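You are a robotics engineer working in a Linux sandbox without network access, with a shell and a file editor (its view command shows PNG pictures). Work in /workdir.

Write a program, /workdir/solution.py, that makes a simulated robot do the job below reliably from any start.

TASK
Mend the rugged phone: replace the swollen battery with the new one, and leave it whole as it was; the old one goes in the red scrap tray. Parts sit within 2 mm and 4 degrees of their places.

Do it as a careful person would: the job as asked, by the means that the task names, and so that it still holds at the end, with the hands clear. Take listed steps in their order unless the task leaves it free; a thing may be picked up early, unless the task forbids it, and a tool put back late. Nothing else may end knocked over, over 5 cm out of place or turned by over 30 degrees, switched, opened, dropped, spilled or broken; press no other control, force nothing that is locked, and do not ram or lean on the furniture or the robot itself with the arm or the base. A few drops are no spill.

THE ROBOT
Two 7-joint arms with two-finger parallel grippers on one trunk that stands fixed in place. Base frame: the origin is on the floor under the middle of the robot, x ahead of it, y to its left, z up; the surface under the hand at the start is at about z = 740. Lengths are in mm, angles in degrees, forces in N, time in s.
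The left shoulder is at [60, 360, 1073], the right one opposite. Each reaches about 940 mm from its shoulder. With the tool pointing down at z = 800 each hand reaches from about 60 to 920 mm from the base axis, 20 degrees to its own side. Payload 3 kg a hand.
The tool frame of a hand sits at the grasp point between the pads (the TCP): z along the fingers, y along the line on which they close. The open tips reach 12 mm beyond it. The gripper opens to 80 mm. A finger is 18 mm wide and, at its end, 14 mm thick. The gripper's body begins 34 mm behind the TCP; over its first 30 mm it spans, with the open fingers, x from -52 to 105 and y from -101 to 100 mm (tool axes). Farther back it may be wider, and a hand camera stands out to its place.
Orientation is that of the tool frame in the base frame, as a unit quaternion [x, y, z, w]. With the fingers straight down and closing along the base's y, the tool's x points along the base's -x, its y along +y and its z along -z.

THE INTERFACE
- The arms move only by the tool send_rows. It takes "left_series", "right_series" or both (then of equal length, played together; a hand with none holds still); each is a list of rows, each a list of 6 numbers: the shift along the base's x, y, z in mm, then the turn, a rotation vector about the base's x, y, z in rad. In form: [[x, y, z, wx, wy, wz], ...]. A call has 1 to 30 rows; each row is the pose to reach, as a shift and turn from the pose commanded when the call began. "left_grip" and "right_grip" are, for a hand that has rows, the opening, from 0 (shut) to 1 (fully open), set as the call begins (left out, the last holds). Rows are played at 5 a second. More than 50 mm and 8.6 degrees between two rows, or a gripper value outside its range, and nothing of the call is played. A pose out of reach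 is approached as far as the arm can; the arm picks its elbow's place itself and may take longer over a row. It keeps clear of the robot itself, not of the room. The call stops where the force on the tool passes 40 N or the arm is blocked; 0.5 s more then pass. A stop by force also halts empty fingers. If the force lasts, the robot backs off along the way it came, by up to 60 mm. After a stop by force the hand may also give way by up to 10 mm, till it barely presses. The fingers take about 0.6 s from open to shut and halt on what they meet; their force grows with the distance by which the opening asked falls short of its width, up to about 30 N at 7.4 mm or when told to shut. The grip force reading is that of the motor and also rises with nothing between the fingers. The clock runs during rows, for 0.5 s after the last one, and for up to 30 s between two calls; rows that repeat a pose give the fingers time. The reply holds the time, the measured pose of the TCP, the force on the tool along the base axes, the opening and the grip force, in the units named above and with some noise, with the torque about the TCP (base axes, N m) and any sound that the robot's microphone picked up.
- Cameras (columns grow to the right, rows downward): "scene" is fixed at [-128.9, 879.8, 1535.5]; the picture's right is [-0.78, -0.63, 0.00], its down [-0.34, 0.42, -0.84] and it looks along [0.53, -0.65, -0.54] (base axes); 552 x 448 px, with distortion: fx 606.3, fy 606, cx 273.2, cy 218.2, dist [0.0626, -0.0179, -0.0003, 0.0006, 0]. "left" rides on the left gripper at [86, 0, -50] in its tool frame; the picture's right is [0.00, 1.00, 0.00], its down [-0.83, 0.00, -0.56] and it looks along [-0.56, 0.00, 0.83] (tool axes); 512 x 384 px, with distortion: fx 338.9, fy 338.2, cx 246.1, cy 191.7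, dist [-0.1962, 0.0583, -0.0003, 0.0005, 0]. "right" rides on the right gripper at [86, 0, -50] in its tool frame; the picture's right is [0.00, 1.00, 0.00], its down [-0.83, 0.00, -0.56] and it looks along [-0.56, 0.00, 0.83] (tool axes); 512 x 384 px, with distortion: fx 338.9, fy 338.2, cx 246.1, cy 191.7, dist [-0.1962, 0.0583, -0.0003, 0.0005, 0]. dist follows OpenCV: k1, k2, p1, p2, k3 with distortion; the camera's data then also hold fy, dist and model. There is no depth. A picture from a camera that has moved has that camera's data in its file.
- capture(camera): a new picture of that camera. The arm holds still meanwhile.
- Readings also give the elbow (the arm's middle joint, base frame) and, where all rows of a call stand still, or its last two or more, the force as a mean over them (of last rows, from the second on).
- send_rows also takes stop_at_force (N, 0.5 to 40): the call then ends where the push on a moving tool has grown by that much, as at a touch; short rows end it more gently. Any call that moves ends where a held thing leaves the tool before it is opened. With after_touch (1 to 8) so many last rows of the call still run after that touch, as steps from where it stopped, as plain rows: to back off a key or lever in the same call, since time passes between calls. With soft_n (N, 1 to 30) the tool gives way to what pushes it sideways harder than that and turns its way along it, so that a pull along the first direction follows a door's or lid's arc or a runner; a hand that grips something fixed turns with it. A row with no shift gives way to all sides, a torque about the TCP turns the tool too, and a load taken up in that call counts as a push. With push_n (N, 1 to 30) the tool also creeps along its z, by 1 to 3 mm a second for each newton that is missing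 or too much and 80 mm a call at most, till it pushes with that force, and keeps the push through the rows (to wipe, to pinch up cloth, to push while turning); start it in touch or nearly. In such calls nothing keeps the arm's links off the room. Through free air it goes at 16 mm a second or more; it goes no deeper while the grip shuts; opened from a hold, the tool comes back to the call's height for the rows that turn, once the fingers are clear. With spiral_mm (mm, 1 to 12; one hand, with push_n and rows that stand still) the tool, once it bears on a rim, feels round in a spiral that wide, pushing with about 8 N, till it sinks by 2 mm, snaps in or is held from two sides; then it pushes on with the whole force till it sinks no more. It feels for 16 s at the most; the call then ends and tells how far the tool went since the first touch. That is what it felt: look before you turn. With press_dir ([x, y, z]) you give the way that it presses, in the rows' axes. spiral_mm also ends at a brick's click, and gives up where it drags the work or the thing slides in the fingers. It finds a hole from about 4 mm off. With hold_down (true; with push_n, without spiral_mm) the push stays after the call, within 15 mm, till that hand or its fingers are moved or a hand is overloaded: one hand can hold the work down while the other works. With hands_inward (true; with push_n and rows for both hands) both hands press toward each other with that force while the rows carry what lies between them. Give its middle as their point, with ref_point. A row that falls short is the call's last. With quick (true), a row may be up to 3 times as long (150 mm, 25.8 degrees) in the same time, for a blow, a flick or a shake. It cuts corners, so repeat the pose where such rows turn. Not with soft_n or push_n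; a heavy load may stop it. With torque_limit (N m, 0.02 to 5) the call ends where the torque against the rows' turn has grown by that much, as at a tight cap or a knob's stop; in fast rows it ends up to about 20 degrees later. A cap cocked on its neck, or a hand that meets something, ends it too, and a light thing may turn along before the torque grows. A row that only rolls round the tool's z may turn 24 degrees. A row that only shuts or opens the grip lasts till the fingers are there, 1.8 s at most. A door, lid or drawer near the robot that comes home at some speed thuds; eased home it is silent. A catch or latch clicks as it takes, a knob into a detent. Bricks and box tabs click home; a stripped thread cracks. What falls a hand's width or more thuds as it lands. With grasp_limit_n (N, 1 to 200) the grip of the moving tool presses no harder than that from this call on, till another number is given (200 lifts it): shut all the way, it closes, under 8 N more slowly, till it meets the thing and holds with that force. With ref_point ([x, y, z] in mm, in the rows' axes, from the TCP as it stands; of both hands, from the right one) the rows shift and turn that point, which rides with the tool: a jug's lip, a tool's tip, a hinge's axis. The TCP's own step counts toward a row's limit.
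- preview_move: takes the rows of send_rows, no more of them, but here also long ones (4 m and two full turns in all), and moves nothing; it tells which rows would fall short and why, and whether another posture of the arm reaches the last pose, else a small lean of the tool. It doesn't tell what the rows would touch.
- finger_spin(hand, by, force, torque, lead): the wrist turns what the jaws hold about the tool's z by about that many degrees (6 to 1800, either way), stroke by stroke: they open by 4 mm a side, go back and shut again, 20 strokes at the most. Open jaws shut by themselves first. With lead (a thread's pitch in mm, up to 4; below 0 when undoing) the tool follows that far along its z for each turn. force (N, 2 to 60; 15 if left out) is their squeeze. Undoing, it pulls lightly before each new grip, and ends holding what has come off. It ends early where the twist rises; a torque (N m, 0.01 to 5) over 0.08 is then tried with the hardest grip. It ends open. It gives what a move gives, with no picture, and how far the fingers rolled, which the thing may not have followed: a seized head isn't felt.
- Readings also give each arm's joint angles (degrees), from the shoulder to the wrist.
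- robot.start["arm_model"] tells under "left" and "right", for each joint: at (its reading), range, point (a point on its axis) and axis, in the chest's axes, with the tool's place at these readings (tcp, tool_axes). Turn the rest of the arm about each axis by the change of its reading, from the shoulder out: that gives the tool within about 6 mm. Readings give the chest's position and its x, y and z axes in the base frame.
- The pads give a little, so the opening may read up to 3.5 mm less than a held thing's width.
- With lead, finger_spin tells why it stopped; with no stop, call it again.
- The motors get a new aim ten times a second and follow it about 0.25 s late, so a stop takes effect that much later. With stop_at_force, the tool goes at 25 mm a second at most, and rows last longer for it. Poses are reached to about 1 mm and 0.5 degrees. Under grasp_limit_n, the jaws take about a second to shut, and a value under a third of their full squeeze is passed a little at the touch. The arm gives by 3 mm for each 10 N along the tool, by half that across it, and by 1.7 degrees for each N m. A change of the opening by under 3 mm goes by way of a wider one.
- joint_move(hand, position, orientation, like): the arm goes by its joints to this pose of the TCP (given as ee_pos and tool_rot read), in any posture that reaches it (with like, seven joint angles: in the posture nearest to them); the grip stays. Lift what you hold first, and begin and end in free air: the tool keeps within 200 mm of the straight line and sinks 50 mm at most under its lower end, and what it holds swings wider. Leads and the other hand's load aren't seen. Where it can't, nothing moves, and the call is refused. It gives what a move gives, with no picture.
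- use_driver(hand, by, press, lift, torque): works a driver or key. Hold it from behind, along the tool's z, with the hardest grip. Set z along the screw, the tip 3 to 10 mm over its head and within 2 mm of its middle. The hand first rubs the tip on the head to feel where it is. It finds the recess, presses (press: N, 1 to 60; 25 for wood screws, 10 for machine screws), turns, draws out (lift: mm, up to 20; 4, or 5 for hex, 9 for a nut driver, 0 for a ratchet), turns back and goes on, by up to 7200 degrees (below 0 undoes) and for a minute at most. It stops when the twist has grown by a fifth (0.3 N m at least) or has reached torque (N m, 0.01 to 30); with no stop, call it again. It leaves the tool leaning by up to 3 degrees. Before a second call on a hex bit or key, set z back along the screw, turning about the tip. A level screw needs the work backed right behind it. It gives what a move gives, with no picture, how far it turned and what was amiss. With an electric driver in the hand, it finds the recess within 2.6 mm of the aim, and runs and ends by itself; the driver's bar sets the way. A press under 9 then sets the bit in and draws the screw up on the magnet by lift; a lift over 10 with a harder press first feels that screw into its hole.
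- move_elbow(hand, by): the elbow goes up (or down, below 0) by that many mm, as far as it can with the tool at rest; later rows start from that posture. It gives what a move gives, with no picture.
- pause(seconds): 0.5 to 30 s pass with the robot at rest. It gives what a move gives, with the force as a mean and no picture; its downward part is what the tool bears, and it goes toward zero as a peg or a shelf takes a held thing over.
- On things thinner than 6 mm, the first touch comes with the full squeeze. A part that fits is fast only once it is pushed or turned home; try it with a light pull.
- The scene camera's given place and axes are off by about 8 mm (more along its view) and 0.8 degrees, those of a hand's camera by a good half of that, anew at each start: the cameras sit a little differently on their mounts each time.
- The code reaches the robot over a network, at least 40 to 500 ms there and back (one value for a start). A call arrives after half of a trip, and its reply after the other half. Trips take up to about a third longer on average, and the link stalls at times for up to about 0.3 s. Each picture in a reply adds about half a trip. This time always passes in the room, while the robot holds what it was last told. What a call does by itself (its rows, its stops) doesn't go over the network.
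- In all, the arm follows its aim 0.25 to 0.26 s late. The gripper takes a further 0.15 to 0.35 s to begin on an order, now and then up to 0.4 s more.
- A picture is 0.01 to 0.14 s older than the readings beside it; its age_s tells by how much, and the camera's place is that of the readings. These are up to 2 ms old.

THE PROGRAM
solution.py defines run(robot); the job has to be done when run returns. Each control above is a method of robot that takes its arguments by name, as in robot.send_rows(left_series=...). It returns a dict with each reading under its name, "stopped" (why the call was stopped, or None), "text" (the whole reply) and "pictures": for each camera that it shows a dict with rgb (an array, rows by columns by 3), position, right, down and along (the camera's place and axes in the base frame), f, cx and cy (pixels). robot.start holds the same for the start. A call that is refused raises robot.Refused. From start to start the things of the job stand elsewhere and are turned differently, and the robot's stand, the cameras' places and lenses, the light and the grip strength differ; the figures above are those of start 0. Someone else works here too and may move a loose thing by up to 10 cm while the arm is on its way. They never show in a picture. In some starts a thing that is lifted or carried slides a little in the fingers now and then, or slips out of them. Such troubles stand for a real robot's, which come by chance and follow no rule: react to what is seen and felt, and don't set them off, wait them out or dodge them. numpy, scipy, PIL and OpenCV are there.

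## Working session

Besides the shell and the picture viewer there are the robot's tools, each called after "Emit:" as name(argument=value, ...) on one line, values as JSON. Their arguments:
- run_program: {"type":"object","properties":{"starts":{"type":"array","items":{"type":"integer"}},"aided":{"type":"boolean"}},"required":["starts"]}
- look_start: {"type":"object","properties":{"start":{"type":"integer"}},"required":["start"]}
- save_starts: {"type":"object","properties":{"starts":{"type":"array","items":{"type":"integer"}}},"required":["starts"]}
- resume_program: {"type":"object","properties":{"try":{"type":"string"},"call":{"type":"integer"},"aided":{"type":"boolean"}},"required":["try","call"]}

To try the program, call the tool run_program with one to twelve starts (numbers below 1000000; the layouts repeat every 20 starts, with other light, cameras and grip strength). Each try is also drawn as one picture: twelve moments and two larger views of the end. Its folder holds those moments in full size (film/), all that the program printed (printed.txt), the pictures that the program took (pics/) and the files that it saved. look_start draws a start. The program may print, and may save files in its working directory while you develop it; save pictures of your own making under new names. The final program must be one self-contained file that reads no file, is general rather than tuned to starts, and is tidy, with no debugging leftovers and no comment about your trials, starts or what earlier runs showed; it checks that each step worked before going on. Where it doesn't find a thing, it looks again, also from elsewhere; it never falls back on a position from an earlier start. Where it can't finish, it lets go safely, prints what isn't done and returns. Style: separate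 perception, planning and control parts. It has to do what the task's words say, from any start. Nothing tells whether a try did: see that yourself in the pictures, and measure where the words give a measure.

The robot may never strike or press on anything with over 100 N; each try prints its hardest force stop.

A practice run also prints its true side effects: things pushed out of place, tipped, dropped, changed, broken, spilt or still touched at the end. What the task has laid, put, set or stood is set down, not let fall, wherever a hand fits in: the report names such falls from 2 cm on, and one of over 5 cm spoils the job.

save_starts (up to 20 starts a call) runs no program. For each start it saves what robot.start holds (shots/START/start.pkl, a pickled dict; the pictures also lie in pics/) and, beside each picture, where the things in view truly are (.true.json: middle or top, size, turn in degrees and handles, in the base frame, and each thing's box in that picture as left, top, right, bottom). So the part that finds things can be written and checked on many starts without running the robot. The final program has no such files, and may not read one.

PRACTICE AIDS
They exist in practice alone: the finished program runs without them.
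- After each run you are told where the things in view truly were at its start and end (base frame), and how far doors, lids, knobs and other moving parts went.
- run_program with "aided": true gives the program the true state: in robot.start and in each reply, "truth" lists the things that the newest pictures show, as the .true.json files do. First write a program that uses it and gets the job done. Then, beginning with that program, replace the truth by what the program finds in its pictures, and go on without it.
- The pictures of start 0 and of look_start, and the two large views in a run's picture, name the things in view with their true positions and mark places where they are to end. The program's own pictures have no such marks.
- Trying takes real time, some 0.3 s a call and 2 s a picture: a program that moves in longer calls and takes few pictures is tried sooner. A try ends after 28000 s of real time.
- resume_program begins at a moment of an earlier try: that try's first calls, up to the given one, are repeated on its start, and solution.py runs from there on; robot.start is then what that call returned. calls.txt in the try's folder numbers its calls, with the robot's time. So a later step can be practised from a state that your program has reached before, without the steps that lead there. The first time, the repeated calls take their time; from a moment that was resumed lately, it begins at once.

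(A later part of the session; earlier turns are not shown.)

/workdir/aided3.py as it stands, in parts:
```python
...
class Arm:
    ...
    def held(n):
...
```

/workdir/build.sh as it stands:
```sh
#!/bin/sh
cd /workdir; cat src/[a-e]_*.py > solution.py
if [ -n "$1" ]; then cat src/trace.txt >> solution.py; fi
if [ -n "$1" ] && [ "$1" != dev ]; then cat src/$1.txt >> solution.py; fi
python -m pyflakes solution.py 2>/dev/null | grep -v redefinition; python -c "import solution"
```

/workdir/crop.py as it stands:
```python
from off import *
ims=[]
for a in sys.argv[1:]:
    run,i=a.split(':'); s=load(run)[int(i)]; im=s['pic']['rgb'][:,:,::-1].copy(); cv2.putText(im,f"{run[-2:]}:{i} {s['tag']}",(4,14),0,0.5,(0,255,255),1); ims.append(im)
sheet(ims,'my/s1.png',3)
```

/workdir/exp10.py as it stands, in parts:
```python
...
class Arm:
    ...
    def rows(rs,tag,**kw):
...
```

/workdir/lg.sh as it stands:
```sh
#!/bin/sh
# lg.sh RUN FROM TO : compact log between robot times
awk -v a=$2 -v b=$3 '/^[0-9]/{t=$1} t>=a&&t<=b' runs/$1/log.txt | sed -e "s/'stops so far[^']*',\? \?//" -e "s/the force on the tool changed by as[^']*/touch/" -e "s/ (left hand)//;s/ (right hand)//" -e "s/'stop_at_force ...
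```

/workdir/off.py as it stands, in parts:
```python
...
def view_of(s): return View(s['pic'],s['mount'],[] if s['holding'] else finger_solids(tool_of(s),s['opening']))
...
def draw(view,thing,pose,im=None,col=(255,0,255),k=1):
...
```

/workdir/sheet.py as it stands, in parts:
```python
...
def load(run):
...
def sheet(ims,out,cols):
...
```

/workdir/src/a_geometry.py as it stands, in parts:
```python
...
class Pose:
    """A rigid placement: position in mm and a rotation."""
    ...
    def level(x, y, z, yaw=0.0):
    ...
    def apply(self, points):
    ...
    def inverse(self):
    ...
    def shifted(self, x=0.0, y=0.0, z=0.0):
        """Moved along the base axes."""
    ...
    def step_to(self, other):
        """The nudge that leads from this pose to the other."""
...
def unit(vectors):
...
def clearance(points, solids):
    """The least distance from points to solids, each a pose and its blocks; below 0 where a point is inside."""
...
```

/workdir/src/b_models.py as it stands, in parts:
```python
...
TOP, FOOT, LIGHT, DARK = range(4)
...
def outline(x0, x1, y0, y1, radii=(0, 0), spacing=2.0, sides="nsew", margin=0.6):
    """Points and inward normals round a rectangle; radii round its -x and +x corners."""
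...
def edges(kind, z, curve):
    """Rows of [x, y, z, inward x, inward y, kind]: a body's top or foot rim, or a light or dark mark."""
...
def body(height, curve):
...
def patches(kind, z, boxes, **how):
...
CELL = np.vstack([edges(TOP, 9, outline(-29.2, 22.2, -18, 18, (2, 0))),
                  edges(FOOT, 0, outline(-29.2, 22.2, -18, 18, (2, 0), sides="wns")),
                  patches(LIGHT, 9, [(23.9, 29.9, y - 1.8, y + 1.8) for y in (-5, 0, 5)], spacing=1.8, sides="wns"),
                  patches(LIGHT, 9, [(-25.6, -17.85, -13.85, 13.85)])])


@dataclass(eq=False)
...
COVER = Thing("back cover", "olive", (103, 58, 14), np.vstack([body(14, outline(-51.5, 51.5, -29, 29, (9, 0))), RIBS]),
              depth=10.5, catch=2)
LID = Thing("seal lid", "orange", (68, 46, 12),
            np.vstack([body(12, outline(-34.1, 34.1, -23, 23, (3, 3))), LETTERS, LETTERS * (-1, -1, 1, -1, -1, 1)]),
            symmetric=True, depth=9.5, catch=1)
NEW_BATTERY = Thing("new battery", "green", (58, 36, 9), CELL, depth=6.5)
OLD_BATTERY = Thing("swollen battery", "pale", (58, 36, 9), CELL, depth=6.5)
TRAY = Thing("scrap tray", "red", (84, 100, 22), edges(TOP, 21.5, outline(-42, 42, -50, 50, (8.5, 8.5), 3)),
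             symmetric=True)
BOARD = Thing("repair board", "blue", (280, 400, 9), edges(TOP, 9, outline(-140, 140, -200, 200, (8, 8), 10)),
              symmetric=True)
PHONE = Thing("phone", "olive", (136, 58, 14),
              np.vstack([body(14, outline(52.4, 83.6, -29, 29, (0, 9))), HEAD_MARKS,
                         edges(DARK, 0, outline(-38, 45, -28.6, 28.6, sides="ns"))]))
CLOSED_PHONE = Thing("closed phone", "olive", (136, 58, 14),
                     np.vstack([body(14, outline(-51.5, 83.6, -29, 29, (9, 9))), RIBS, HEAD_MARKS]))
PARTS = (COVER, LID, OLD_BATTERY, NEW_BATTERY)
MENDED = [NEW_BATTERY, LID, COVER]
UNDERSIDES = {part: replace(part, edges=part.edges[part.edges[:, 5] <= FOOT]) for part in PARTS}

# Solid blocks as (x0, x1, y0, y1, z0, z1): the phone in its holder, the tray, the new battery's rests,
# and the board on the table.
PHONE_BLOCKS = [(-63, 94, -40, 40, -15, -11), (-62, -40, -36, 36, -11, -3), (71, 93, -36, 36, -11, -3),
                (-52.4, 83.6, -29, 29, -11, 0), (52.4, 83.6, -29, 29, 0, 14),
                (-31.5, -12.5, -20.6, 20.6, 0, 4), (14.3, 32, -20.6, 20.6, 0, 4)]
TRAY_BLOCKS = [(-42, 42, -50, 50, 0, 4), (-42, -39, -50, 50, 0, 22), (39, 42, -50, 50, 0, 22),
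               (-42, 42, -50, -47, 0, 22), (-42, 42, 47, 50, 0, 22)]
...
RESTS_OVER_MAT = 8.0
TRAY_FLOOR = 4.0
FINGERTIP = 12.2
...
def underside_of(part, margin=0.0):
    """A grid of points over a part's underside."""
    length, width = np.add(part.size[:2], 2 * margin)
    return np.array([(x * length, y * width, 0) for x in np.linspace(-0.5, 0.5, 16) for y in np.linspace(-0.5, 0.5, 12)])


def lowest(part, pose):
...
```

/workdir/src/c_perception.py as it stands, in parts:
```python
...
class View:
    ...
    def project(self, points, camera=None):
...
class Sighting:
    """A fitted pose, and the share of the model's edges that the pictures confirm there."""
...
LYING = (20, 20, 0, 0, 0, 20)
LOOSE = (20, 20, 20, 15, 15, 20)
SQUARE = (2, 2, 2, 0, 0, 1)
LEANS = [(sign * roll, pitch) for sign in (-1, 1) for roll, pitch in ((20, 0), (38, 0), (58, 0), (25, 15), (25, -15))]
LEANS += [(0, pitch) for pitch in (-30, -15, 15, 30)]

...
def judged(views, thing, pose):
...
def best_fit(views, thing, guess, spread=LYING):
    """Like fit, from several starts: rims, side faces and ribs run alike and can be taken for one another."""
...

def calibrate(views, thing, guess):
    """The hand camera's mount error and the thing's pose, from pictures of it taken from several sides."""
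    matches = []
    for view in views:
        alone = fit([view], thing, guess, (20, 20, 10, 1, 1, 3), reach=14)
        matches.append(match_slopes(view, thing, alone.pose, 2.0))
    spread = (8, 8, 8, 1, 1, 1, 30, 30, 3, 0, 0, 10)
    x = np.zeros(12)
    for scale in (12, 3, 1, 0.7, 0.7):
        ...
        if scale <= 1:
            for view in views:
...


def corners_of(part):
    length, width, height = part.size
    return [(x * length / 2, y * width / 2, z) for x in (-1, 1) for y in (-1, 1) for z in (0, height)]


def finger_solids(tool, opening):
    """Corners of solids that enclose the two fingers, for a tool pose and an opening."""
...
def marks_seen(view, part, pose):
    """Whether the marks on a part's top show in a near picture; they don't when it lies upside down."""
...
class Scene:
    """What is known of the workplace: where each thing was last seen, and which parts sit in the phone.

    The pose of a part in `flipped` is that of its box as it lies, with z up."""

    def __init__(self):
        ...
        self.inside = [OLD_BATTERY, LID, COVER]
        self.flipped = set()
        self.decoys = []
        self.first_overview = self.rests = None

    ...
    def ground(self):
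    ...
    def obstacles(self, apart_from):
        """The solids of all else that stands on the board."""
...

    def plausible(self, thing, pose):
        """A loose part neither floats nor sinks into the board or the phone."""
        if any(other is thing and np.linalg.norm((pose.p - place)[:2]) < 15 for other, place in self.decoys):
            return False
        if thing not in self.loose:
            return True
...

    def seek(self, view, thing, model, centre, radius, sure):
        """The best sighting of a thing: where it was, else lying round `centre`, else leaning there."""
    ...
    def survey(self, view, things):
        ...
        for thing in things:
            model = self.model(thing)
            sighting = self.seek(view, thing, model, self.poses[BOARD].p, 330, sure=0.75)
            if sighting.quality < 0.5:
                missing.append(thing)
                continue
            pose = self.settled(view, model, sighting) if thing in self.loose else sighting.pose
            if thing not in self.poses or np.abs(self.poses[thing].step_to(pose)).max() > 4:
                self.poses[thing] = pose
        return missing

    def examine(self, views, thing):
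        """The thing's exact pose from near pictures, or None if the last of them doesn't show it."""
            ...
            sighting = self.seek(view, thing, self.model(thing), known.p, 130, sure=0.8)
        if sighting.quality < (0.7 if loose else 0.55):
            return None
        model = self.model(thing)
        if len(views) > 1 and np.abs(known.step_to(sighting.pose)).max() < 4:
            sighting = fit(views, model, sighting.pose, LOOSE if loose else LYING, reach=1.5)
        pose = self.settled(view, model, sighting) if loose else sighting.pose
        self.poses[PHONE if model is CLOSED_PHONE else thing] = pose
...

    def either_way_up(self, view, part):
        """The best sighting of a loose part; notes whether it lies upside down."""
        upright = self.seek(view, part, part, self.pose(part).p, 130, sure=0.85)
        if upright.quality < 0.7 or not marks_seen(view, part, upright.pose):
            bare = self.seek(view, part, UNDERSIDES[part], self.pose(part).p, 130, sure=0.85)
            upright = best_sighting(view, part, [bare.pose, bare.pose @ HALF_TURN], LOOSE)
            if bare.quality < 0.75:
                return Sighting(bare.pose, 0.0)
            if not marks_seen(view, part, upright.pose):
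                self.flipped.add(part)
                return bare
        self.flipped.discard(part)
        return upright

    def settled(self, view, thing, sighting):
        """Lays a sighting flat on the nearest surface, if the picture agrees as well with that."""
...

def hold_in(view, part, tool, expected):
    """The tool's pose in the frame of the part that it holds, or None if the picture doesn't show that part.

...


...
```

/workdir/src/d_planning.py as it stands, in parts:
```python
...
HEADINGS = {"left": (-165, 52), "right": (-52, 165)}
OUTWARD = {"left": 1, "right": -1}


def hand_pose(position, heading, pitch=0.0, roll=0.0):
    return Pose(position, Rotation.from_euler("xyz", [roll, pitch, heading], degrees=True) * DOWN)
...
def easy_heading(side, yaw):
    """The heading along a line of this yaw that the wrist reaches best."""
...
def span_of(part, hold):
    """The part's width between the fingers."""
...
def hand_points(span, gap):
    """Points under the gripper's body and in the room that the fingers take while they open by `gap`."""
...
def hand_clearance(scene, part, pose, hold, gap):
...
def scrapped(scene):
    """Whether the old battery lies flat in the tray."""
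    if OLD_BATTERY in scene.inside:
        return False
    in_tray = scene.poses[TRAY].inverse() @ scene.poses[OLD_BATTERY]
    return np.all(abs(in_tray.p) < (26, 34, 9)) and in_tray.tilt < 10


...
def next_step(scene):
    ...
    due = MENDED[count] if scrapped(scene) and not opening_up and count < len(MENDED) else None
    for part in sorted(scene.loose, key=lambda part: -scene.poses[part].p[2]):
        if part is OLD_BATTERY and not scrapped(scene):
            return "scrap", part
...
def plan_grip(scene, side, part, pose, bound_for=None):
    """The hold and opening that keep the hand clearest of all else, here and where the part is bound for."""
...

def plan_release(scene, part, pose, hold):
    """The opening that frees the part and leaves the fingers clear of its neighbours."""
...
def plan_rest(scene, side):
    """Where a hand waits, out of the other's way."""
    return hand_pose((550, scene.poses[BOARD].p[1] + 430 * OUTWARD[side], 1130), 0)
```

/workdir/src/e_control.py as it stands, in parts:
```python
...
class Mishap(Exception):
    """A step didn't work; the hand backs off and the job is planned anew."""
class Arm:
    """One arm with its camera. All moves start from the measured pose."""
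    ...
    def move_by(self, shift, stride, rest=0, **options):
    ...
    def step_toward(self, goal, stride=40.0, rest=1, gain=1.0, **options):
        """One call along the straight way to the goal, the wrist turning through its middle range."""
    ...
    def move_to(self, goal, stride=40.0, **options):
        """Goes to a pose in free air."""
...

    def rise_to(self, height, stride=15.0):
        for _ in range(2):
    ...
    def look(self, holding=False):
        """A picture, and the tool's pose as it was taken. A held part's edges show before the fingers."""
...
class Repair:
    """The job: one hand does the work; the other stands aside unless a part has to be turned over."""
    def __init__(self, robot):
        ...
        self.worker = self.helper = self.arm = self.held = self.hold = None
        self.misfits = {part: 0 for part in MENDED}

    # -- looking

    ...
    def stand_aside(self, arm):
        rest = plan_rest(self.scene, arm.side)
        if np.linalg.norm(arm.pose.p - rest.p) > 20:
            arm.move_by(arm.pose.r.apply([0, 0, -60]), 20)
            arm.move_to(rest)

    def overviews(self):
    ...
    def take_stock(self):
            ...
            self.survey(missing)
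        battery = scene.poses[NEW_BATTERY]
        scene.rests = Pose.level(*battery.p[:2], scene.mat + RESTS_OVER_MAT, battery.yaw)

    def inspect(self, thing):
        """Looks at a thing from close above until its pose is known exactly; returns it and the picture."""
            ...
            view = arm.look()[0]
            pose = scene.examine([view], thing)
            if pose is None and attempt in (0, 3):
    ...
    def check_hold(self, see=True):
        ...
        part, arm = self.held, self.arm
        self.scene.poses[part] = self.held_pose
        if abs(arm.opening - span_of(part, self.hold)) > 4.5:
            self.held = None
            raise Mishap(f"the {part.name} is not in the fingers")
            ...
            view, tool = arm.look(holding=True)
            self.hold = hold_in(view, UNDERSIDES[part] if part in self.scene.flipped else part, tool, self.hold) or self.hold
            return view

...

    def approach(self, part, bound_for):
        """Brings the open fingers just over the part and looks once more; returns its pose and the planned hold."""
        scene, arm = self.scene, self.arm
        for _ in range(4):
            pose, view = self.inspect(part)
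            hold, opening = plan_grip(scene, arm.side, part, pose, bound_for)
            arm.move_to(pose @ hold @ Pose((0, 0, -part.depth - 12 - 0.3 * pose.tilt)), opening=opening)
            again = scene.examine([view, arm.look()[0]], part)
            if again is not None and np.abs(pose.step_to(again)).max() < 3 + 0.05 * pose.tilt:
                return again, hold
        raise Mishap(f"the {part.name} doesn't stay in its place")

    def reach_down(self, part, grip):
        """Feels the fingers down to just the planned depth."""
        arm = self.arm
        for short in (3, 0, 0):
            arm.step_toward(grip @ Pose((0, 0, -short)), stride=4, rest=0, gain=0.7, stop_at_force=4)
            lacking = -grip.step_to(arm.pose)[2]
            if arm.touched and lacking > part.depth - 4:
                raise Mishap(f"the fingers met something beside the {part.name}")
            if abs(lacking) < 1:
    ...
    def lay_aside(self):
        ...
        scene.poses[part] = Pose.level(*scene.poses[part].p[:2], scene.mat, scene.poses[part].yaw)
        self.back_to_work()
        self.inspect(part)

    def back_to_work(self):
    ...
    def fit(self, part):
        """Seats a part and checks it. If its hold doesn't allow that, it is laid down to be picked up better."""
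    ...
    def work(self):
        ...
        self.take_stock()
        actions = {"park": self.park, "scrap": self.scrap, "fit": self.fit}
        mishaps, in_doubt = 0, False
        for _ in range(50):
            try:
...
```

```bash
cd /workdir; python - <<'E'
def sub(f,a,b,n=1):
    s=open(f).read(); assert s.count(a)>=1,(f,a); open(f,'w').write(s.replace(a,b,n))
B,C,D,E='src/b_models.py','src/c_perception.py','src/d_planning.py','src/e_control.py'
sub(B,'''UNDERSIDES = {part: replace(part, edges=part.edges[part.edges[:, 5] <= FOOT]) for part in PARTS}
''','''UNDERSIDES = {
    COVER: replace(COVER, edges=body(14, outline(-51.5, 51.5, -29, 29, (9, 0)))),
    LID: replace(LID, edges=np.vstack([edges(TOP, 12, outline(-34.1, 34.1, -23, 23, (3, 3))),
                                       edges(FOOT, 0.7, outline(-34.1, 34.1, -23, 23, (3, 3))),
                                       edges(DARK, 12, outline(-32.2, 32.2, -21.2, 21.2, (2, 2), spacing=3))])),
    OLD_BATTERY: replace(OLD_BATTERY, edges=CELL[CELL[:, 5] <= FOOT]),
    NEW_BATTERY: replace(NEW_BATTERY, edges=CELL[CELL[:, 5] <= FOOT])}
''')
sub(B,'''    length, width = np.add(part.size[:2], 2 * margin)
    return np.array([(x * length, y * width, 0) for x in np.linspace(-0.5, 0.5, 16) for y in np.linspace(-0.5, 0.5, 12)])
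''','''    x, y = np.divide(part.size[:2], 2) + margin
    return np.array(list(itertools.product(np.linspace(-x, x, 16), np.linspace(-y, y, 12), [0])))


def corners_of(part):
    length, width, height = part.size
    return np.array(list(itertools.product((-length / 2, length / 2), (-width / 2, width / 2), (0, height))))
''')
sub(C,'''def corners_of(part):
    length, width, height = part.size
    return [(x * length / 2, y * width / 2, z) for x in (-1, 1) for y in (-1, 1) for z in (0, height)]


''','')
sub(C,'''    The pose of a part in `flipped` is that of its box as it lies, with z up."""''','''    The pose of a part in `flipped` is that of its box as it lies, with z up. That of a thing in `vague`
    is a guess or comes from afar."""''')
sub(C,'''        self.flipped = set()
''','''        self.flipped, self.vague = set(), set()
''')
sub(C,'''    def plausible(self, thing, pose):
        """A loose part neither floats nor sinks into the board or the phone."""
        if any(other is thing and np.linalg.norm((pose.p - place)[:2]) < 15 for other, place in self.decoys):
            return False
''','''    def on_board(self, point, margin=0.0):
        return np.all(abs(self.poses[BOARD].inverse().apply(point)[:2]) < np.divide(BOARD.size[:2], 2) + margin)

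    def plausible(self, thing, pose):
        """A loose part is on or by the board, and neither floats nor sinks into the board or the phone."""
        if not self.on_board(pose.p, 70) or any(other is thing and np.linalg.norm((pose.p - place)[:2]) < 15
                                                for other, place in self.decoys):
            return False
''')
sub(C,'''            model = self.model(thing)
            sighting = self.seek(view, thing, model, self.poses[BOARD].p, 330, sure=0.75)
            if sighting.quality < 0.5:
                missing.append(thing)
                continue
            pose = self.settled(view, model, sighting) if thing in self.loose else sighting.pose
            if thing not in self.poses or np.abs(self.poses[thing].step_to(pose)).max() > 4:
                self.poses[thing] = pose
        return missing
''','''            model = self.model(thing)
            if thing in self.poses.keys() - self.vague and fit([view], model, self.poses[thing], STILL, 2).quality > 0.6:
                continue
            sighting = self.seek(view, thing, model, self.poses[BOARD].p, 300, sure=0.75)
            if sighting.quality < 0.5:
                missing.append(thing)
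            else:
                self.poses[thing] = sighting.pose
                self.vague.add(thing)
        return missing
''')
sub(C,'''SQUARE = (2, 2, 2, 0, 0, 1)
''','''SQUARE = (2, 2, 2, 0, 0, 1)
STILL = (2, 2, 0, 0, 0, 1)
''')
sub(C,'''        if sighting.quality < (0.7 if loose else 0.55):
            return None
        model = self.model(thing)
''','''        if sighting.quality < (0.7 if loose else 0.55):
            self.vague.add(thing)
            return None
        self.vague.discard(thing)
        model = self.model(thing)
''')
sub(D,'''    """Whether the old battery lies flat in the tray."""
    if OLD_BATTERY in scene.inside:
        return False
    in_tray = scene.poses[TRAY].inverse() @ scene.poses[OLD_BATTERY]
    return np.all(abs(in_tray.p) < (26, 34, 9)) and in_tray.tilt < 10
''','''    """Whether the old battery lies on the tray's floor, within its walls."""
    if OLD_BATTERY in scene.inside:
        return False
    corners = (scene.poses[TRAY].inverse() @ scene.poses[OLD_BATTERY]).apply(corners_of(OLD_BATTERY))
    return np.all(abs(corners[:, :2]) < np.divide(TRAY.size[:2], 2)) and corners[:, 2].min() < TRAY_FLOOR + 4
''')
sub(D,'''    for part in sorted(scene.loose, key=lambda part: -scene.poses[part].p[2]):
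        if part is OLD_BATTERY''','''    if TRAY in scene.vague:
        return "check", TRAY
    for part in sorted(scene.loose, key=lambda part: -scene.poses[part].p[2]):
        if part in scene.vague:
            return "check", part
        if part is OLD_BATTERY''')
sub(D,'''    return hand_pose((550, scene.poses[BOARD].p[1] + 430 * OUTWARD[side], 1130), 0)''','''    outward = max(SHOULDER_Y, 430 + scene.poses[BOARD].p[1] * OUTWARD[side])
    return hand_pose((550, outward * OUTWARD[side], 1130), 0)''')
sub(D,'''OUTWARD = {"left": 1, "right": -1}
''','''OUTWARD = {"left": 1, "right": -1}
SHOULDER_Y = 360.0
ELBOW_UP = [0, 0, 0, 120, 0, 60, 0]
''')
sub(D,'''def plan_release(''','''def cramped(scene, part, pose, hold, opening):
    return hand_clearance(scene, part, pose, hold, opening - span_of(part, hold)) < 0.6


def plan_shove(scene, side, part):
    """Where shut fingers start and end a push that brings a part to where it can be gripped, or None."""
    pose, others = scene.poses[part], scene.obstacles(part)
    corners, fingers = pose.apply(corners_of(part)), hand_points(0, 0)
    touching = min(clearance(pose.apply(underside_of(part)), others), 0)
    for distance, turn in itertools.product((15, 30, 45, 60, 80), (180, 0, 90, -90)):
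        way = Pose.level(*corners.mean(0)[:2], corners[:, 2].min(), pose.yaw + turn)
        shifts = way.r.apply(np.outer(np.linspace(0, distance, 9), [1, 0, 0]))
        swept = np.vstack(pose.apply(underside_of(part)) + shifts[:, None])
        moved = pose.shifted(*shifts[-1])
        if not scene.on_board(moved.p, -35) or clearance(swept, others) < touching - 1.5:
            continue
        rear = way.inverse().apply(corners)[:, 0].min()
        for height, aside in itertools.product((3, 6), (0, -7, 7, -14, 14)):
            start, end = (hand_pose(way.apply([rear - 9 + run, aside, height + FINGERTIP]), easy_heading(side, way.yaw))
                          for run in (-5, distance))
            if clearance(np.vstack(start.apply(fingers) + shifts[:, None]), others + scene.ground()) > 1.5:
                if not cramped(scene, part, moved, *plan_grip(scene, side, part, moved)):
                    return start, end
                break
    return None


def plan_release(''')
sub(E,'''    def rise_to(self''','''    def swing_to(self, goal):
        """Goes to a pose high in free air, and takes the elbow-up posture that keeps the arm off the walls."""
        try:
            self.reading = self.robot.joint_move(hand=self.side, position=goal.p.tolist(),
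                                                 orientation=goal.r.as_quat().tolist(), like=ELBOW_UP)
        except self.robot.Refused:
            self.move_to(goal)

    def rise_to(self''')
sub(E,'''        if np.linalg.norm(arm.pose.p - rest.p) > 20:
            arm.move_by(arm.pose.r.apply([0, 0, -60]), 20)
            arm.move_to(rest)
''','''        if np.linalg.norm(arm.pose.p - rest.p) > 70:
            arm.move_by(arm.pose.r.apply([0, 0, -60]), 20)
            arm.rise_to(self.scene.poses[BOARD].p[2] + 200, stride=30)
            arm.swing_to(rest)
''')
sub(E,'''        battery = scene.poses[NEW_BATTERY]
        scene.rests = Pose.level(*battery.p[:2], scene.mat + RESTS_OVER_MAT, battery.yaw)
''','''        battery = self.inspect(NEW_BATTERY)[0]
        if battery.p[2] > scene.mat + RESTS_OVER_MAT / 2:
            scene.rests = Pose.level(*battery.p[:2], scene.mat + RESTS_OVER_MAT, battery.yaw)
''')
sub(E,'''        self.scene.poses[part] = self.held_pose
        if abs(''','''        self.scene.poses[part] = self.held_pose
        self.scene.vague.add(part)
        if abs(''')
sub(E,'''            self.hold = hold_in(view, UNDERSIDES[part] if part in self.scene.flipped else part, tool, self.hold) or self.hold
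''','''            model = UNDERSIDES[part] if part in self.scene.flipped else part
            self.hold = hold_in(view, model, tool, self.hold) or self.hold
''')
sub(E,'''        for _ in range(4):
            pose, view = self.inspect(part)
            hold, opening = plan_grip(scene, arm.side, part, pose, bound_for)
''','''        for attempt in range(6):
            pose, view = self.inspect(part)
            hold, opening = plan_grip(scene, arm.side, part, pose, bound_for)
            awkward = part in self.fumbled or cramped(scene, part, pose, hold, opening)
            if awkward and attempt < 3 and part in scene.loose and self.shove(part):
                continue
''')
sub(E,'''    def reach_down(self''','''    def shove(self, part):
        """Pushes a part to where the fingers have room beside it; returns whether there was a way to."""
        arm, push = self.arm, plan_shove(self.scene, self.arm.side, part)
        self.fumbled.discard(part)
        if push is None:
            return False
        start, end = push
        arm.move_to(start.shifted(z=45), opening=0)
        for goal in (start.shifted(z=4), start, end):
            arm.step_toward(goal, stride=5, rest=0, stop_at_force=4)
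            if arm.touched:
                break
        arm.move_by(3 * unit(start.p - end.p), 3)
        return True

    def reach_down(self''')
sub(E,'''                raise Mishap(f"the fingers met something beside''','''                self.fumbled.add(part)
                raise Mishap(f"the fingers met something beside''')
sub(E,'''        self.misfits = {part: 0 for part in MENDED}
''','''        self.misfits = {part: 0 for part in MENDED}
        self.fumbled = set()
''')
sub(E,'''        self.back_to_work()
        self.arm.rise_to(self.scene.poses[BOARD].p[2] + 120)
''','''        self.back_to_work()
        self.stand_aside(self.worker)
''')
sub(E,'''{"park": self.park,''','''{"check": self.inspect, "park": self.park,''')
sub(E,"for _ in range(50):","for _ in range(80):")
sub('src/trace.txt',"    if 'spiral_mm' in o: _EV.append('spiral')","    if 'spiral_mm' in o: _EV.append('spiral')\n    if h=='right' and r['right_elbow'][1]<-430: _EV.append(f\"ELBOW {r['right_elbow'][1]}\")\n    if 'leant' in r['text']: _EV.append('LEANT')")
sub('src/trace.txt',"def calibrate(views","_shove=plan_shove\ndef plan_shove(scene,side,part):\n    s=_shove(scene,side,part); _EV.append(f'shove {part.name[:4]} {s and _f(s[1].p-s[0].p,0)} #{len(_SHOTS)-1}'); _LOG.append('   '+_EV[-1]); return s\ndef calibrate(views")
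sub('src/trace.txt',"h,o=_grip(scene,side,part,pose,bound_for); _LOG","h,o=_grip(scene,side,part,pose,bound_for)\n    if _inspect.stack(0)[1].function=='approach': _LOG")
sub('src/trace.txt',"o-span_of(part,h)):.1f}'); return h,o","o-span_of(part,h)):.1f}')\n    return h,o")
E
./build.sh inject; python f1.py
```

```text
46 [514.62771781 233.86127773 748.3       ] 0.07993299629920046 0.8602150537634409 0.8870967741935484
[ 0.   0.   0.   0.   0.   0.   0.1  0.2  0.3  0.1  0.1  0.2  0.3  0.3
  0.4  0.4  0.2  0.3  0.2 -0.1  0.2  0.2  0.3  0.3  0.3  0.3  0.2  0.1
 -0.6 -0.5 -0.2 -0.2 -0.2 -0.2 -0.2  0.8  1.1  1.1  0.7 -0.5 -0.2 -0.2
 -0.3 -0.1  0.  -0.2 -0.   0.1 -0.2 -0.7  0.   0.3  0.1  0.2 -0.  -0.1] 18 186
68 [514.61340849 233.95257521 748.3       ] 0.009786513640054105 0.8655913978494624 0.8225806451612904
[-0.  -0.   0.   0.   0.   0.   0.1  0.3  0.3  0.3  0.2  0.1  0.3  0.4
  0.4  0.4  0.5  0.4  0.4  0.2  0.2  0.3  0.3  0.3  0.3  0.3  0.3  0.3
 -0.7 -0.6 -0.6 -0.1 -0.7  0.5  1.3  0.6  0.6 -0.3 -0.1 -0.  -0.  -0.1
  0.3  0.  -0.   0.   0.  -0.2 -0.1  0.1  0.4  0.1  0.  -0.  -0.3] 23 186
81 [514.88286964 233.92996353 748.3       ] 0.11459607712002938 0.9408602150537635 0.6989247311827957
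[ 0.2  0.2  0.2  0.1  0.   0.   0.   0.3  0.3  0.3  0.2 -0.2  0.2  0.4
  0.4  0.3  0.3  0.3  0.3  0.4  0.4  0.3  0.3  0.   0.4  0.4  0.4  0.4
  0.4  0.3  0.3  0.3 -0.3 -0.2 -0.5 -0.2 -0.2  0.8  0.8  0.7  0.9 -0.2
 -0.1 -0.2 -0.3 -0.1  0.3  0.1  0.1  0.2  0.3 -0.5  0.1  0.2  0.2  0.1
  0.3  0.  -0.2] 11 186
```

```bash
cd /workdir; python - <<'E'
def sub(f,a,b,n=1):
    s=open(f).read(); assert s.count(a)>=1,(f,a); open(f,'w').write(s.replace(a,b,n))
B,C,D,E='src/b_models.py','src/c_perception.py','src/d_planning.py','src/e_control.py'
sub(C,'''            if bare.quality < 0.75:
                return Sighting(bare.pose, 0.0)
            if not marks_seen(view, part, upright.pose):
                self.flipped.add(part)
                return bare
''','''            if upright.quality < 0.7 or not marks_seen(view, part, upright.pose):
                if bare.quality < 0.75:
                    return Sighting(bare.pose, 0.0)
                self.flipped.add(part)
                return bare
''')
sub(E,"start.shifted(z=45)","start.shifted(z=60)")
E
./build.sh inject
```

```text
(no output)
```

Emit:
run_program(starts=[51,52,53,54,55,101], aided=true)

```text
start 51: the program ran to its end; ended at 476 s after 272 calls; force stops 0; side effects: none; picture: runs/026_start51/film.png
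truly, at the start (base frame, mm): new battery middle [453.0, 145.0, 762.0], turned -90.0 degrees; phone back cover middle [517.0, 25.0, 771.0], turned -90.0 degrees; scrap red top [451.0, -110.0, 753.0], turned -90.0 degrees; red scrap tray middle [451.0, -110.0, 760.0], turned -90.0 degrees; rugged phone middle [533.0, 25.0, 766.0], turned -90.0 degrees; rugged phone leaflet middle [819.0, 108.0, 873.0], turned -86.0 degrees; phone repair board middle [523.0, 25.0, 750.0], turned -90.0 degrees; red staff t-shirt middle [452.0, 531.0, 782.0]
truly, at the end (base frame, mm): phone back cover middle [517.0, 26.0, 771.0], turned -90.0 degrees; swollen battery middle [452.0, -109.0, 758.0], turned -90.0 degrees; scrap red top [451.0, -110.0, 753.0], turned -90.0 degrees
DROP seal 0.23 #18 | !seal lid lost | slid seal [-1.1 2.7 -0.0] | DROP seal 0.92 #45 | !seal lid lost | DROP back 0.91 #58 | !back cover lost | slid back [1.2 1.1 -0.8] | DROP back 0.22 #64 | !back cover lost | spiral | OK cpu 114

start 52: the program ran to its end; ended at 483 s after 272 calls; force stops 0; side effects: none; picture: runs/026_start52/film.png
truly, at the start (base frame, mm): new battery middle [403.0, 245.0, 762.0], turned -90.0 degrees; phone back cover middle [467.0, 125.0, 771.0], turned -90.0 degrees; scrap red top [401.0, -10.0, 753.0], turned -90.0 degrees; rugged phone middle [483.0, 125.0, 766.0], turned -90.0 degrees; red scrap tray middle [401.0, -10.0, 760.0], turned -90.0 degrees; phone repair board middle [473.0, 125.0, 750.0], turned -90.0 degrees; red staff t-shirt middle [402.0, 631.0, 782.0]; rugged phone leaflet middle [773.0, 280.0, 873.0], turned -86.0 degrees
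truly, at the end (base frame, mm): phone back cover middle [467.0, 125.0, 771.0], turned -90.0 degrees; swollen battery middle [402.0, -10.0, 758.0], turned -90.0 degrees; scrap red top [401.0, -10.0, 753.0], turned -90.0 degrees; red staff t-shirt middle [402.0, 631.0, 782.0]
DROP back 0.91 #12 | !back cover lost | DROP seal 0.93 #18 | !seal lid lost | DROP swol 0.67 #25 | !swollen battery lost | DROP seal 0.72 #44 | !seal lid lost | DROP back 0.41 #65 | !back cover lost | OK cpu 95

start 53: the program ran to its end; ended at 327 s after 199 calls; force stops 0; side effects: none; picture: runs/026_start53/film.png
truly, at the start (base frame, mm): new battery middle [453.0, 195.0, 762.0], turned -90.0 degrees; phone back cover middle [517.0, 75.0, 771.0], turned -90.0 degrees; scrap red top [451.0, -60.0, 753.0], turned -90.0 degrees; red staff t-shirt middle [452.0, 581.0, 782.0]; red scrap tray middle [451.0, -60.0, 760.0], turned -90.0 degrees; rugged phone middle [533.0, 75.0, 766.0], turned -90.0 degrees; phone repair board middle [523.0, 75.0, 750.0], turned -90.0 degrees; rugged phone leaflet middle [824.0, 175.0, 873.0], turned -77.0 degrees
truly, at the end (base frame, mm): phone back cover middle [517.0, 75.0, 771.0], turned -90.0 degrees; swollen battery middle [451.0, -58.0, 758.0], turned -90.0 degrees; scrap red top [451.0, -60.0, 753.0], turned -90.0 degrees; red staff t-shirt middle [452.0, 581.0, 782.0]
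DROP back 0.59 #12 | !back cover lost | shove back [50 0 0] #14 | DROP swol 0.98 #30 | !swollen battery lost | spiral | OK cpu 58

start 54: the program ran to its end; ended at 527 s after 280 calls; force stops 0; side effects: none; picture: runs/026_start54/film.png
truly, at the start (base frame, mm): new battery middle [453.0, 95.0, 762.0], turned -90.0 degrees; phone back cover middle [517.0, -25.0, 771.0], turned -90.0 degrees; scrap red top [528.0, -120.0, 753.0], turned -171.0 degrees; red scrap tray middle [528.0, -120.0, 760.0], turned -171.0 degrees; rugged phone middle [533.0, -25.0, 766.0], turned -90.0 degrees; phone repair board middle [523.0, -25.0, 750.0], turned -90.0 degrees; rugged phone leaflet middle [840.0, 62.0, 873.0], turned -81.0 degrees
truly, at the end (base frame, mm): phone back cover middle [517.0, -25.0, 771.0], turned -90.0 degrees; swollen battery middle [528.0, -121.0, 758.0], turned 7.0 degrees; scrap red top [530.0, -124.0, 753.0], turned -174.0 degrees; red staff t-shirt middle [452.0, 481.0, 782.0]
DROP back 0.96 #12 | !back cover lost | DROP seal 0.99 #18 | !seal lid lost | DROP seal 0.80 #37 | !seal lid lost | spiral | DROP back 0.53 #64 | !back cover lost | shove back [50 1 0] #67 | OK cpu 153

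start 55: the program ran to its end; ended at 447 s after 263 calls; force stops 0; side effects: none; picture: runs/026_start55/film.png
truly, at the start (base frame, mm): new battery middle [403.0, 145.0, 762.0], turned -90.0 degrees; phone back cover middle [467.0, 25.0, 771.0], turned -90.0 degrees; scrap red top [401.0, -110.0, 753.0], turned -90.0 degrees; rugged phone leaflet middle [794.0, -32.0, 873.0], turned -88.0 degrees; red scrap tray middle [401.0, -110.0, 760.0], turned -90.0 degrees; rugged phone middle [483.0, 25.0, 766.0], turned -90.0 degrees; red staff t-shirt middle [402.0, 531.0, 782.0]; phone repair board middle [473.0, 25.0, 750.0], turned -90.0 degrees
truly, at the end (base frame, mm): phone back cover middle [466.0, 25.0, 771.0], turned -90.0 degrees; swollen battery middle [400.0, -114.0, 758.0], turned -91.0 degrees; scrap red top [400.0, -113.0, 753.0], turned -91.0 degrees; red staff t-shirt middle [402.0, 531.0, 782.0]
DROP back 0.51 #12 | !back cover lost | slid back ? | DROP back 0.38 #17 | !back cover lost | shove back [50 1 0] #19 | DROP swol 0.49 #35 | !swollen battery lost | spiral | OK cpu 76

start 101: the program ran to its end; ended at 2748 s after 617 calls; force stops 0; side effects: none; picture: runs/026_start101/film.png
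truly, at the start (base frame, mm): new battery middle [403.0, 45.0, 762.0], turned -90.0 degrees; phone back cover middle [467.0, -75.0, 771.0], turned -90.0 degrees; scrap red top [401.0, -210.0, 753.0], turned -90.0 degrees; red scrap tray middle [401.0, -210.0, 760.0], turned -90.0 degrees; rugged phone middle [483.0, -75.0, 766.0], turned -90.0 degrees; phone repair board middle [473.0, -75.0, 750.0], turned -90.0 degrees; red staff t-shirt middle [402.0, 431.0, 782.0]; rugged phone leaflet middle [773.0, -88.0, 873.0], turned -97.0 degrees
truly, at the end (base frame, mm): new battery middle [403.0, 45.0, 762.0], turned -90.0 degrees; inner seal lid middle [516.0, 16.0, 755.0], turned -90.0 degrees; phone back cover middle [537.0, -174.0, 756.0], turned -90.0 degrees; swollen battery middle [428.0, -139.0, 754.0], turned 89.0 degrees; scrap red top [401.0, -210.0, 753.0], turned -90.0 degrees; red staff t-shirt middle [402.0, 431.0, 782.0]
DROP back 0.10 #12 | !back cover lost | slid back ? | DROP back 0.25 #17 | !back cover lost | shove back [50 -3 0] #19 | shove back [20 -1 0] #21 | DROP swol 0.59 #36 | !swollen battery lost | !swollen battery doesn't stay in its place. | !swollen battery doesn't stay in its place. | !swollen battery doesn't stay in its place. | !swollen battery doesn't stay in its place. | !swollen battery doesn't stay in its place. | !swollen battery doesn't stay in its place. | !swollen battery doesn't stay in its place. | !swollen battery doesn't stay in its place. | !swollen battery doesn't stay in its place. | !swollen battery doesn't stay in its place. | ELBOW -436.0 | !swollen battery doesn't stay in its place. | !swollen battery doesn't stay in its place. | Stopped: too much went wrong. Still to do: put the swollen battery in the scrap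 tray; fit the new battery; fit the seal lid; fit the back cover. cpu 1790
```

```bash
cd /workdir; ./lg.sh 026_start101 0 10000 400 | grep -E "#(3[6-9]|4[0-9]|5[0-6]) " | grep -v "^[0-9]" | cut -c1-150; python crop.py 026_start101:37 026_start101:38 026_start101:39 026_start101:40 026_start101:16 026_start55:16
```

```text
   #36   survey scrap tray [400.5 -210.8 748.1] yaw 0.1 tilt 0.0; back cover [536.6 -174.2 748.1] yaw 0.0 tilt 0.0; seal lid [515.2 16.0 748.1] yaw 0.
   #37   examine swollen battery [421.3 -140.2 746.2] yaw 179.4 tilt 0.3 FLIPPED q=1.00
   #38   examine swollen battery [421.1 -139.0 748.1] yaw 179.6 tilt 0.0 FLIPPED q=1.00
   #39   examine scrap tray [401.3 -211.1 748.1] yaw 0.2 tilt 0.0 q=0.96
   #40   examine swollen battery [421.0 -139.0 748.1] yaw 179.4 tilt 0.0 FLIPPED q=1.00
   #41   examine swollen battery None FLIPPED q=0.00
   #42   examine swollen battery [420.9 -138.9 748.1] yaw 179.5 tilt 0.0 FLIPPED q=1.00
   #43   examine swollen battery None FLIPPED q=0.00
   #44   examine swollen battery [420.7 -139.1 748.1] yaw 179.6 tilt 0.0 FLIPPED q=1.00
   #45   examine swollen battery None FLIPPED q=0.00
   #46   examine swollen battery [420.9 -139.0 748.1] yaw 179.6 tilt 0.0 FLIPPED q=1.00
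   #47   examine swollen battery None FLIPPED q=0.00
   #48   examine swollen battery [421.1 -138.9 748.1] yaw 179.6 tilt 0.0 FLIPPED q=1.00
   #49   examine swollen battery None FLIPPED q=0.00
   #50   examine swollen battery [420.8 -139.1 748.1] yaw 179.6 tilt 0.0 FLIPPED q=1.00
   #51   examine swollen battery None FLIPPED q=0.00
   #52   survey scrap tray [401.3 -211.1 748.1] yaw 0.2 tilt 0.0; back cover [536.6 -174.2 748.1] yaw 0.0 tilt 0.0; seal lid [515.2 16.0 748.1] yaw 0.
   #53   examine swollen battery [428.2 -139.2 748.1] yaw -0.4 tilt 0.0 FLIPPED q=0.97
   #54   examine scrap tray [400.4 -210.8 748.1] yaw -0.1 tilt 0.0 q=0.76
   #55   examine swollen battery [428.0 -138.9 748.1] yaw -0.5 tilt 0.0 FLIPPED q=0.98
   #56   examine swollen battery None FLIPPED q=0.00
```

View /workdir/my/s1.png

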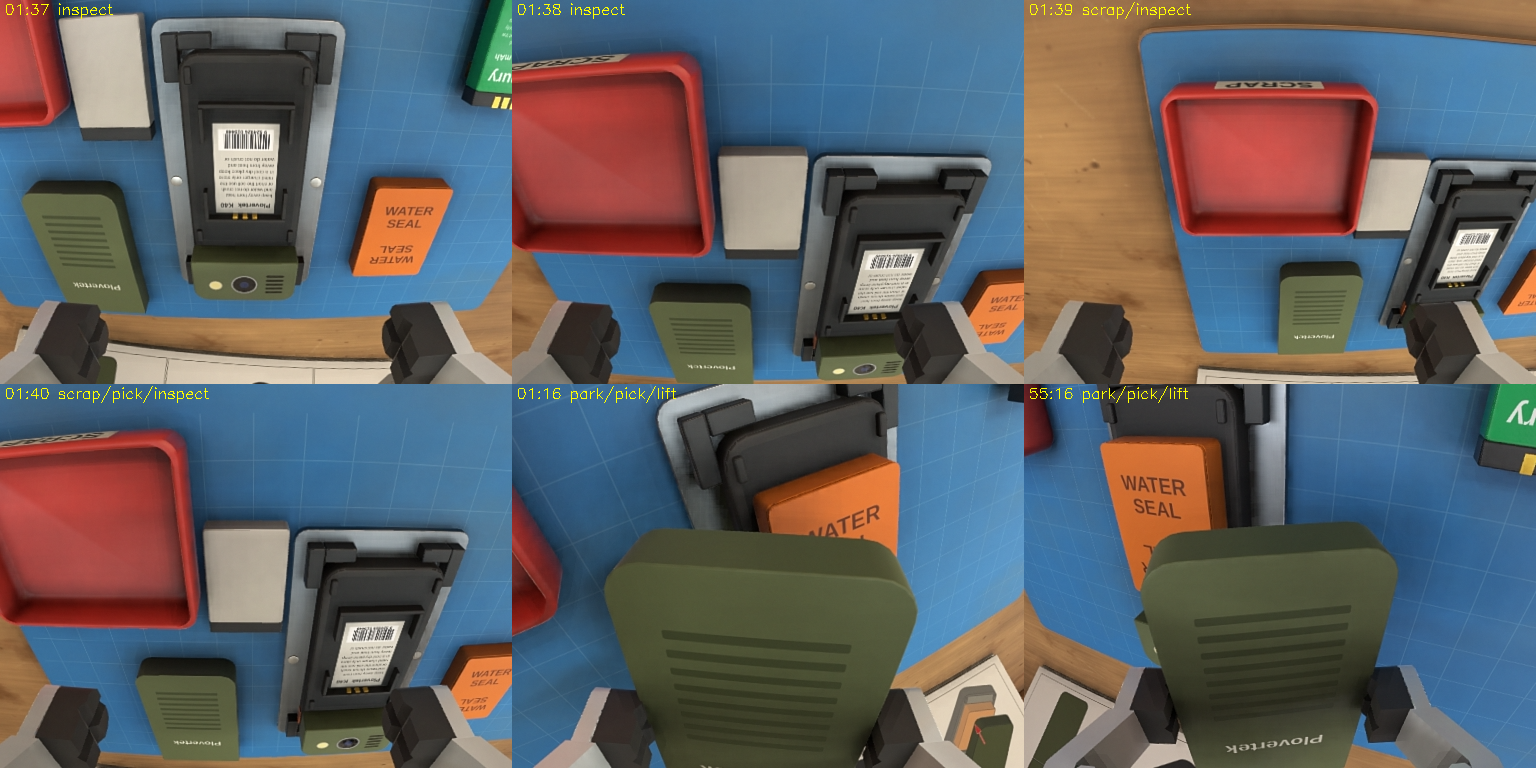

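```bash
cd /workdir; cat > ed.py <<'E'
def sub(f,a,b,n=1):
    s=open(f).read(); assert s.count(a)>=1,(f,a); open(f,'w').write(s.replace(a,b,n))
def between(f,a,b,new):
    s=open(f).read(); i=s.index(a); j=s.index(b,i); open(f,'w').write(s[:i]+new+s[j:])
A,B,C,D,E,T='src/a_geometry.py','src/b_models.py','src/c_perception.py','src/d_planning.py','src/e_control.py','src/trace.txt'
E
python - <<'E'
from ed import *
sub(B,'''    OLD_BATTERY: replace(OLD_BATTERY, edges=CELL[CELL[:, 5] <= FOOT]),
    NEW_BATTERY: replace(NEW_BATTERY, edges=CELL[CELL[:, 5] <= FOOT])}
''','''    OLD_BATTERY: replace(OLD_BATTERY, edges=CELL_BACK), NEW_BATTERY: replace(NEW_BATTERY, edges=CELL_BACK)}
''')
sub(B,'''-13.85, 13.85)])])
''','''-13.85, 13.85)])])
CELL_BACK = np.vstack([CELL[CELL[:, 5] <= FOOT], patches(DARK, 9, [(22.2, 29, -18, 18)], spacing=1.5, sides="e")])
''')
between(C,"    def examine(self","    def either_way_up",'''    def examine(self, view, thing):
        """The thing's exact pose from a near picture, or None if that doesn't show it."""
        loose = thing in self.loose
        if loose:
            sighting = self.either_way_up(view, thing)
        else:
            sighting = self.seek(view, thing, self.model(thing), self.pose(thing).p, 130, sure=0.8)
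        if sighting.quality < (0.7 if loose else 0.55):
            self.vague.add(thing)
            return None
        return self.note(view, thing, sighting)

    def confirm(self, first, second, thing):
        """The thing's pose from two near pictures, or None if the second doesn't show it in the same place."""
        known, model = self.pose(thing), self.model(thing)
        spread = LOOSE if thing in self.loose else LYING
        again = best_fit([second], model, known, spread)
        if again.quality < 0.55 or np.abs(known.step_to(again.pose)).max() > 3 + 0.05 * known.tilt:
            return None
        return self.note(second, thing, fit([first, second], model, again.pose, spread, reach=1.5))

    def note(self, view, thing, sighting):
        model = self.model(thing)
        pose = self.settled(view, model, sighting) if thing in self.loose else sighting.pose
        self.poses[PHONE if model is CLOSED_PHONE else thing] = pose
        self.vague.discard(thing)
        return pose

''')
sub(E,"scene.examine([view], thing)","scene.examine(view, thing)")
between(E,"    def approach(self","    def shove(self",'''    def approach(self, part, bound_for):
        """Brings the open fingers just over the part and looks once more; returns its pose and the planned hold.

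        A neighbour may hide the part from there; it is then enough that it hasn't moved between two inspections."""
        scene, arm = self.scene, self.arm
        earlier = None
        for attempt in range(6):
            pose, view = self.inspect(part)
            hold, opening = plan_grip(scene, arm.side, part, pose, bound_for)
            awkward = part in self.fumbled or cramped(scene, part, pose, hold, opening)
            if awkward and attempt < 3 and part in scene.loose and self.shove(part):
                continue
            arm.move_to(pose @ hold @ Pose((0, 0, -part.depth - 12 - 0.3 * pose.tilt)), opening=opening)
            confirmed = scene.confirm(view, arm.look()[0], part)
            if confirmed or earlier and np.abs(earlier.step_to(pose)).max() < 3:
                return confirmed or pose, hold
            earlier = pose
        raise Mishap(f"the {part.name} doesn't stay in its place")

''')
between(T,"def _e(self","def hold_in",'''def _e(self,view,thing):
    p=_examine(self,view,thing); _LOG.append(f'   examine {thing.name} {_ps(p)}{" FLIPPED"*(thing in self.flipped)} q={judged([view],self.model(thing),p).quality if p else 0:.2f}'); return p
_confirm=Scene.confirm
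def _cf(self,a,b,thing):
    p=_confirm(self,a,b,thing); _LOG.append(f'   confirm {thing.name} {_ps(p)} q={judged([b],self.model(thing),p).quality if p else 0:.2f}')
    if p is None: _EV.append(f'unconfirmed {thing.name[:4]} #{len(_SHOTS)-1}')
    return p
Scene.confirm=_cf
''')
sub(T,"def _l(self,holding=False):\n","def _l(self,holding=False):\n    if 450<_time.process_time() and 'CPU CAP' not in _EV: _EV.append('CPU CAP'); raise KeyError('cap')\n")
E
cat > src/inject.txt <<'E'

# ---- development: let go of parts on the way, to practise the recovery
import random as _random
_DROPS=[]; _R=[]; _init=Repair.__init__; _RNG=_random.Random()
def _i(self,robot): _init(self,robot); _R.append(self); _RNG.seed(int(robot.start['left_ee_pos'][0]*10)+SEED)
Repair.__init__=_i
_pp=Arm.play
def _pi(self,rows,opening=None,**o):
    r=_R[0]; names={f.function for f in _inspect.stack(0)}
    if r.held is not None and self is r.worker and opening is None and 'push_n' not in o and not names&{'loosen','turn_over'} and len(_DROPS)<5 and _DROPS.count(r.held)<2:
        for k in range(1,len(rows)):
            if _RNG.random()<RATE*(1.0 if 'carry' in names else 0.25) and lowest(r.held,r.held_pose)+rows[k-1][2]>r.scene.mat+21:
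                _pp(self,rows[:k],**o); _DROPS.append(r.held)
                _EV.append(f'DROP {r.held.name[:4]} #{len(_SHOTS)}'); _LOG.append('   '+_EV[-1])
                _pp(self,[(0,0,0)]*3,span_of(r.held,r.hold)+6); _pp(self,[(0,0,0)]*3,0); return
    _pp(self,rows,opening,**o)
Arm.play=_pi
SEED=0; RATE=0.06
E
./build.sh inject; cat > f2.py <<'E'
from off import *
S=load('026_start101')
for i in (37,38,40,41):
    v=view_of(S[i]); m=UNDERSIDES[OLD_BATTERY]
    print(i,[round(best_fit([v],m,g,LYING).quality,2) for g in (Pose.level(428,-139,748.1,0),Pose.level(421,-139,748.1,180))])
E
python f2.py
```

```text
37 [np.float64(0.77), np.float64(0.72)]
38 [np.float64(0.98), np.float64(0.82)]
40 [np.float64(0.96), np.float64(0.95)]
41 [np.float64(0.5), np.float64(0.42)]
```

```bash
cd /workdir; for v in 'spacing=1.5, sides="nse"' 'spacing=0.7, sides="ns"' 'spacing=1.0, sides="nsw"'; do cp src/b_models.py /tmp/b.py; sed -i "s/(22.2, 29, -18, 18)\], spacing=1.5, sides=\"e\"/(22.2, 29, -18, 18)], $v/" src/b_models.py; echo $v; python f2.py; cp /tmp/b.py src/b_models.py; done; cat >> f2.py <<'E'
ims=[]
for i in (40,41):
    v=view_of(S[i]); p=Pose.level(428,-139,748.1,0); im=draw(v,m,best_fit([v],m,p,LYING).pose,k=3); c=(v.project(p.p)*3).astype(int); ims.append(cv2.resize(cv2.getRectSubPix(im,(700,600),tuple(map(float,c))),(700,600)))
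sheet(ims,'my/s1.png',2)
E
python f2.py >/dev/null
```

```text
spacing=1.5, sides="nse"
37 [np.float64(0.75), np.float64(0.7)]
38 [np.float64(0.95), np.float64(0.77)]
40 [np.float64(0.93), np.float64(0.89)]
41 [np.float64(0.44), np.float64(0.39)]
spacing=0.7, sides="ns"
37 [np.float64(0.66), np.float64(0.65)]
38 [np.float64(0.9), np.float64(0.84)]
40 [np.float64(0.88), np.float64(0.85)]
41 [np.float64(0.42), np.float64(0.31)]
spacing=1.0, sides="nsw"
37 [np.float64(0.72), np.float64(0.76)]
38 [np.float64(0.92), np.float64(0.92)]
40 [np.float64(0.92), np.float64(0.92)]
41 [np.float64(0.5), np.float64(0.42)]
```

View /workdir/my/s1.png

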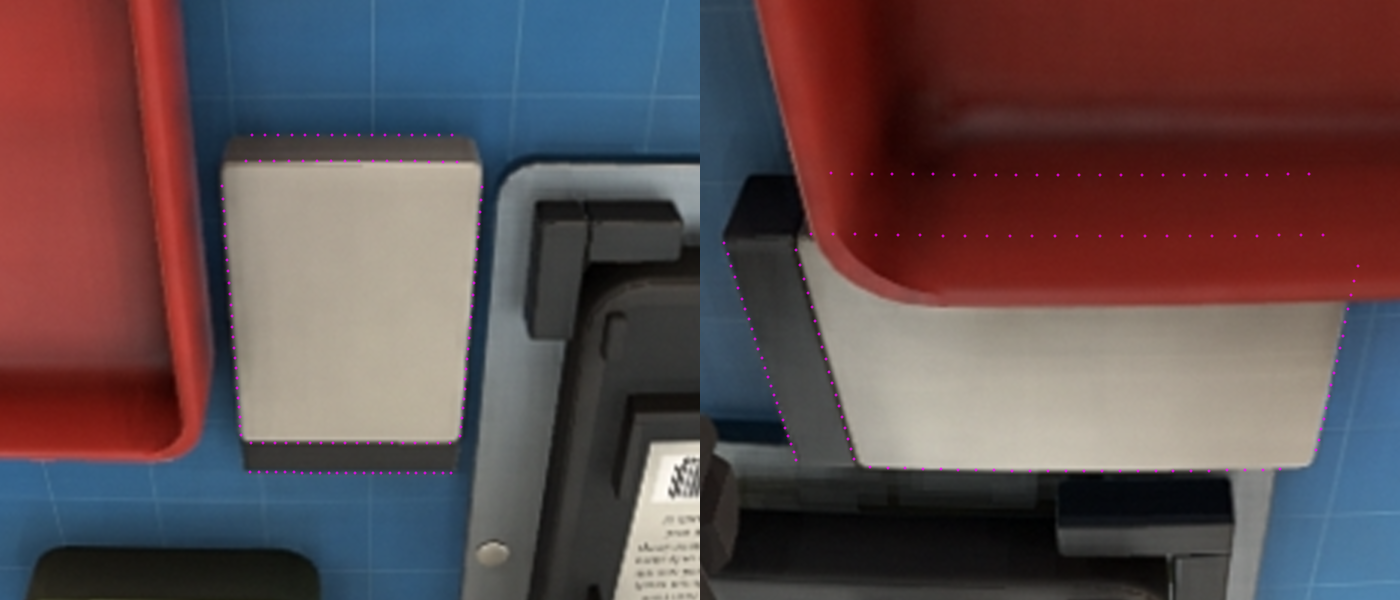

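```bash
cd /workdir; sed -i 's/(22.2, 29, -18, 18)\], spacing=1.5, sides="e"/(22.2, 29, -18, 18)], sides="nse"/' src/b_models.py; ./build.sh inject
```

```text
(no output)
```

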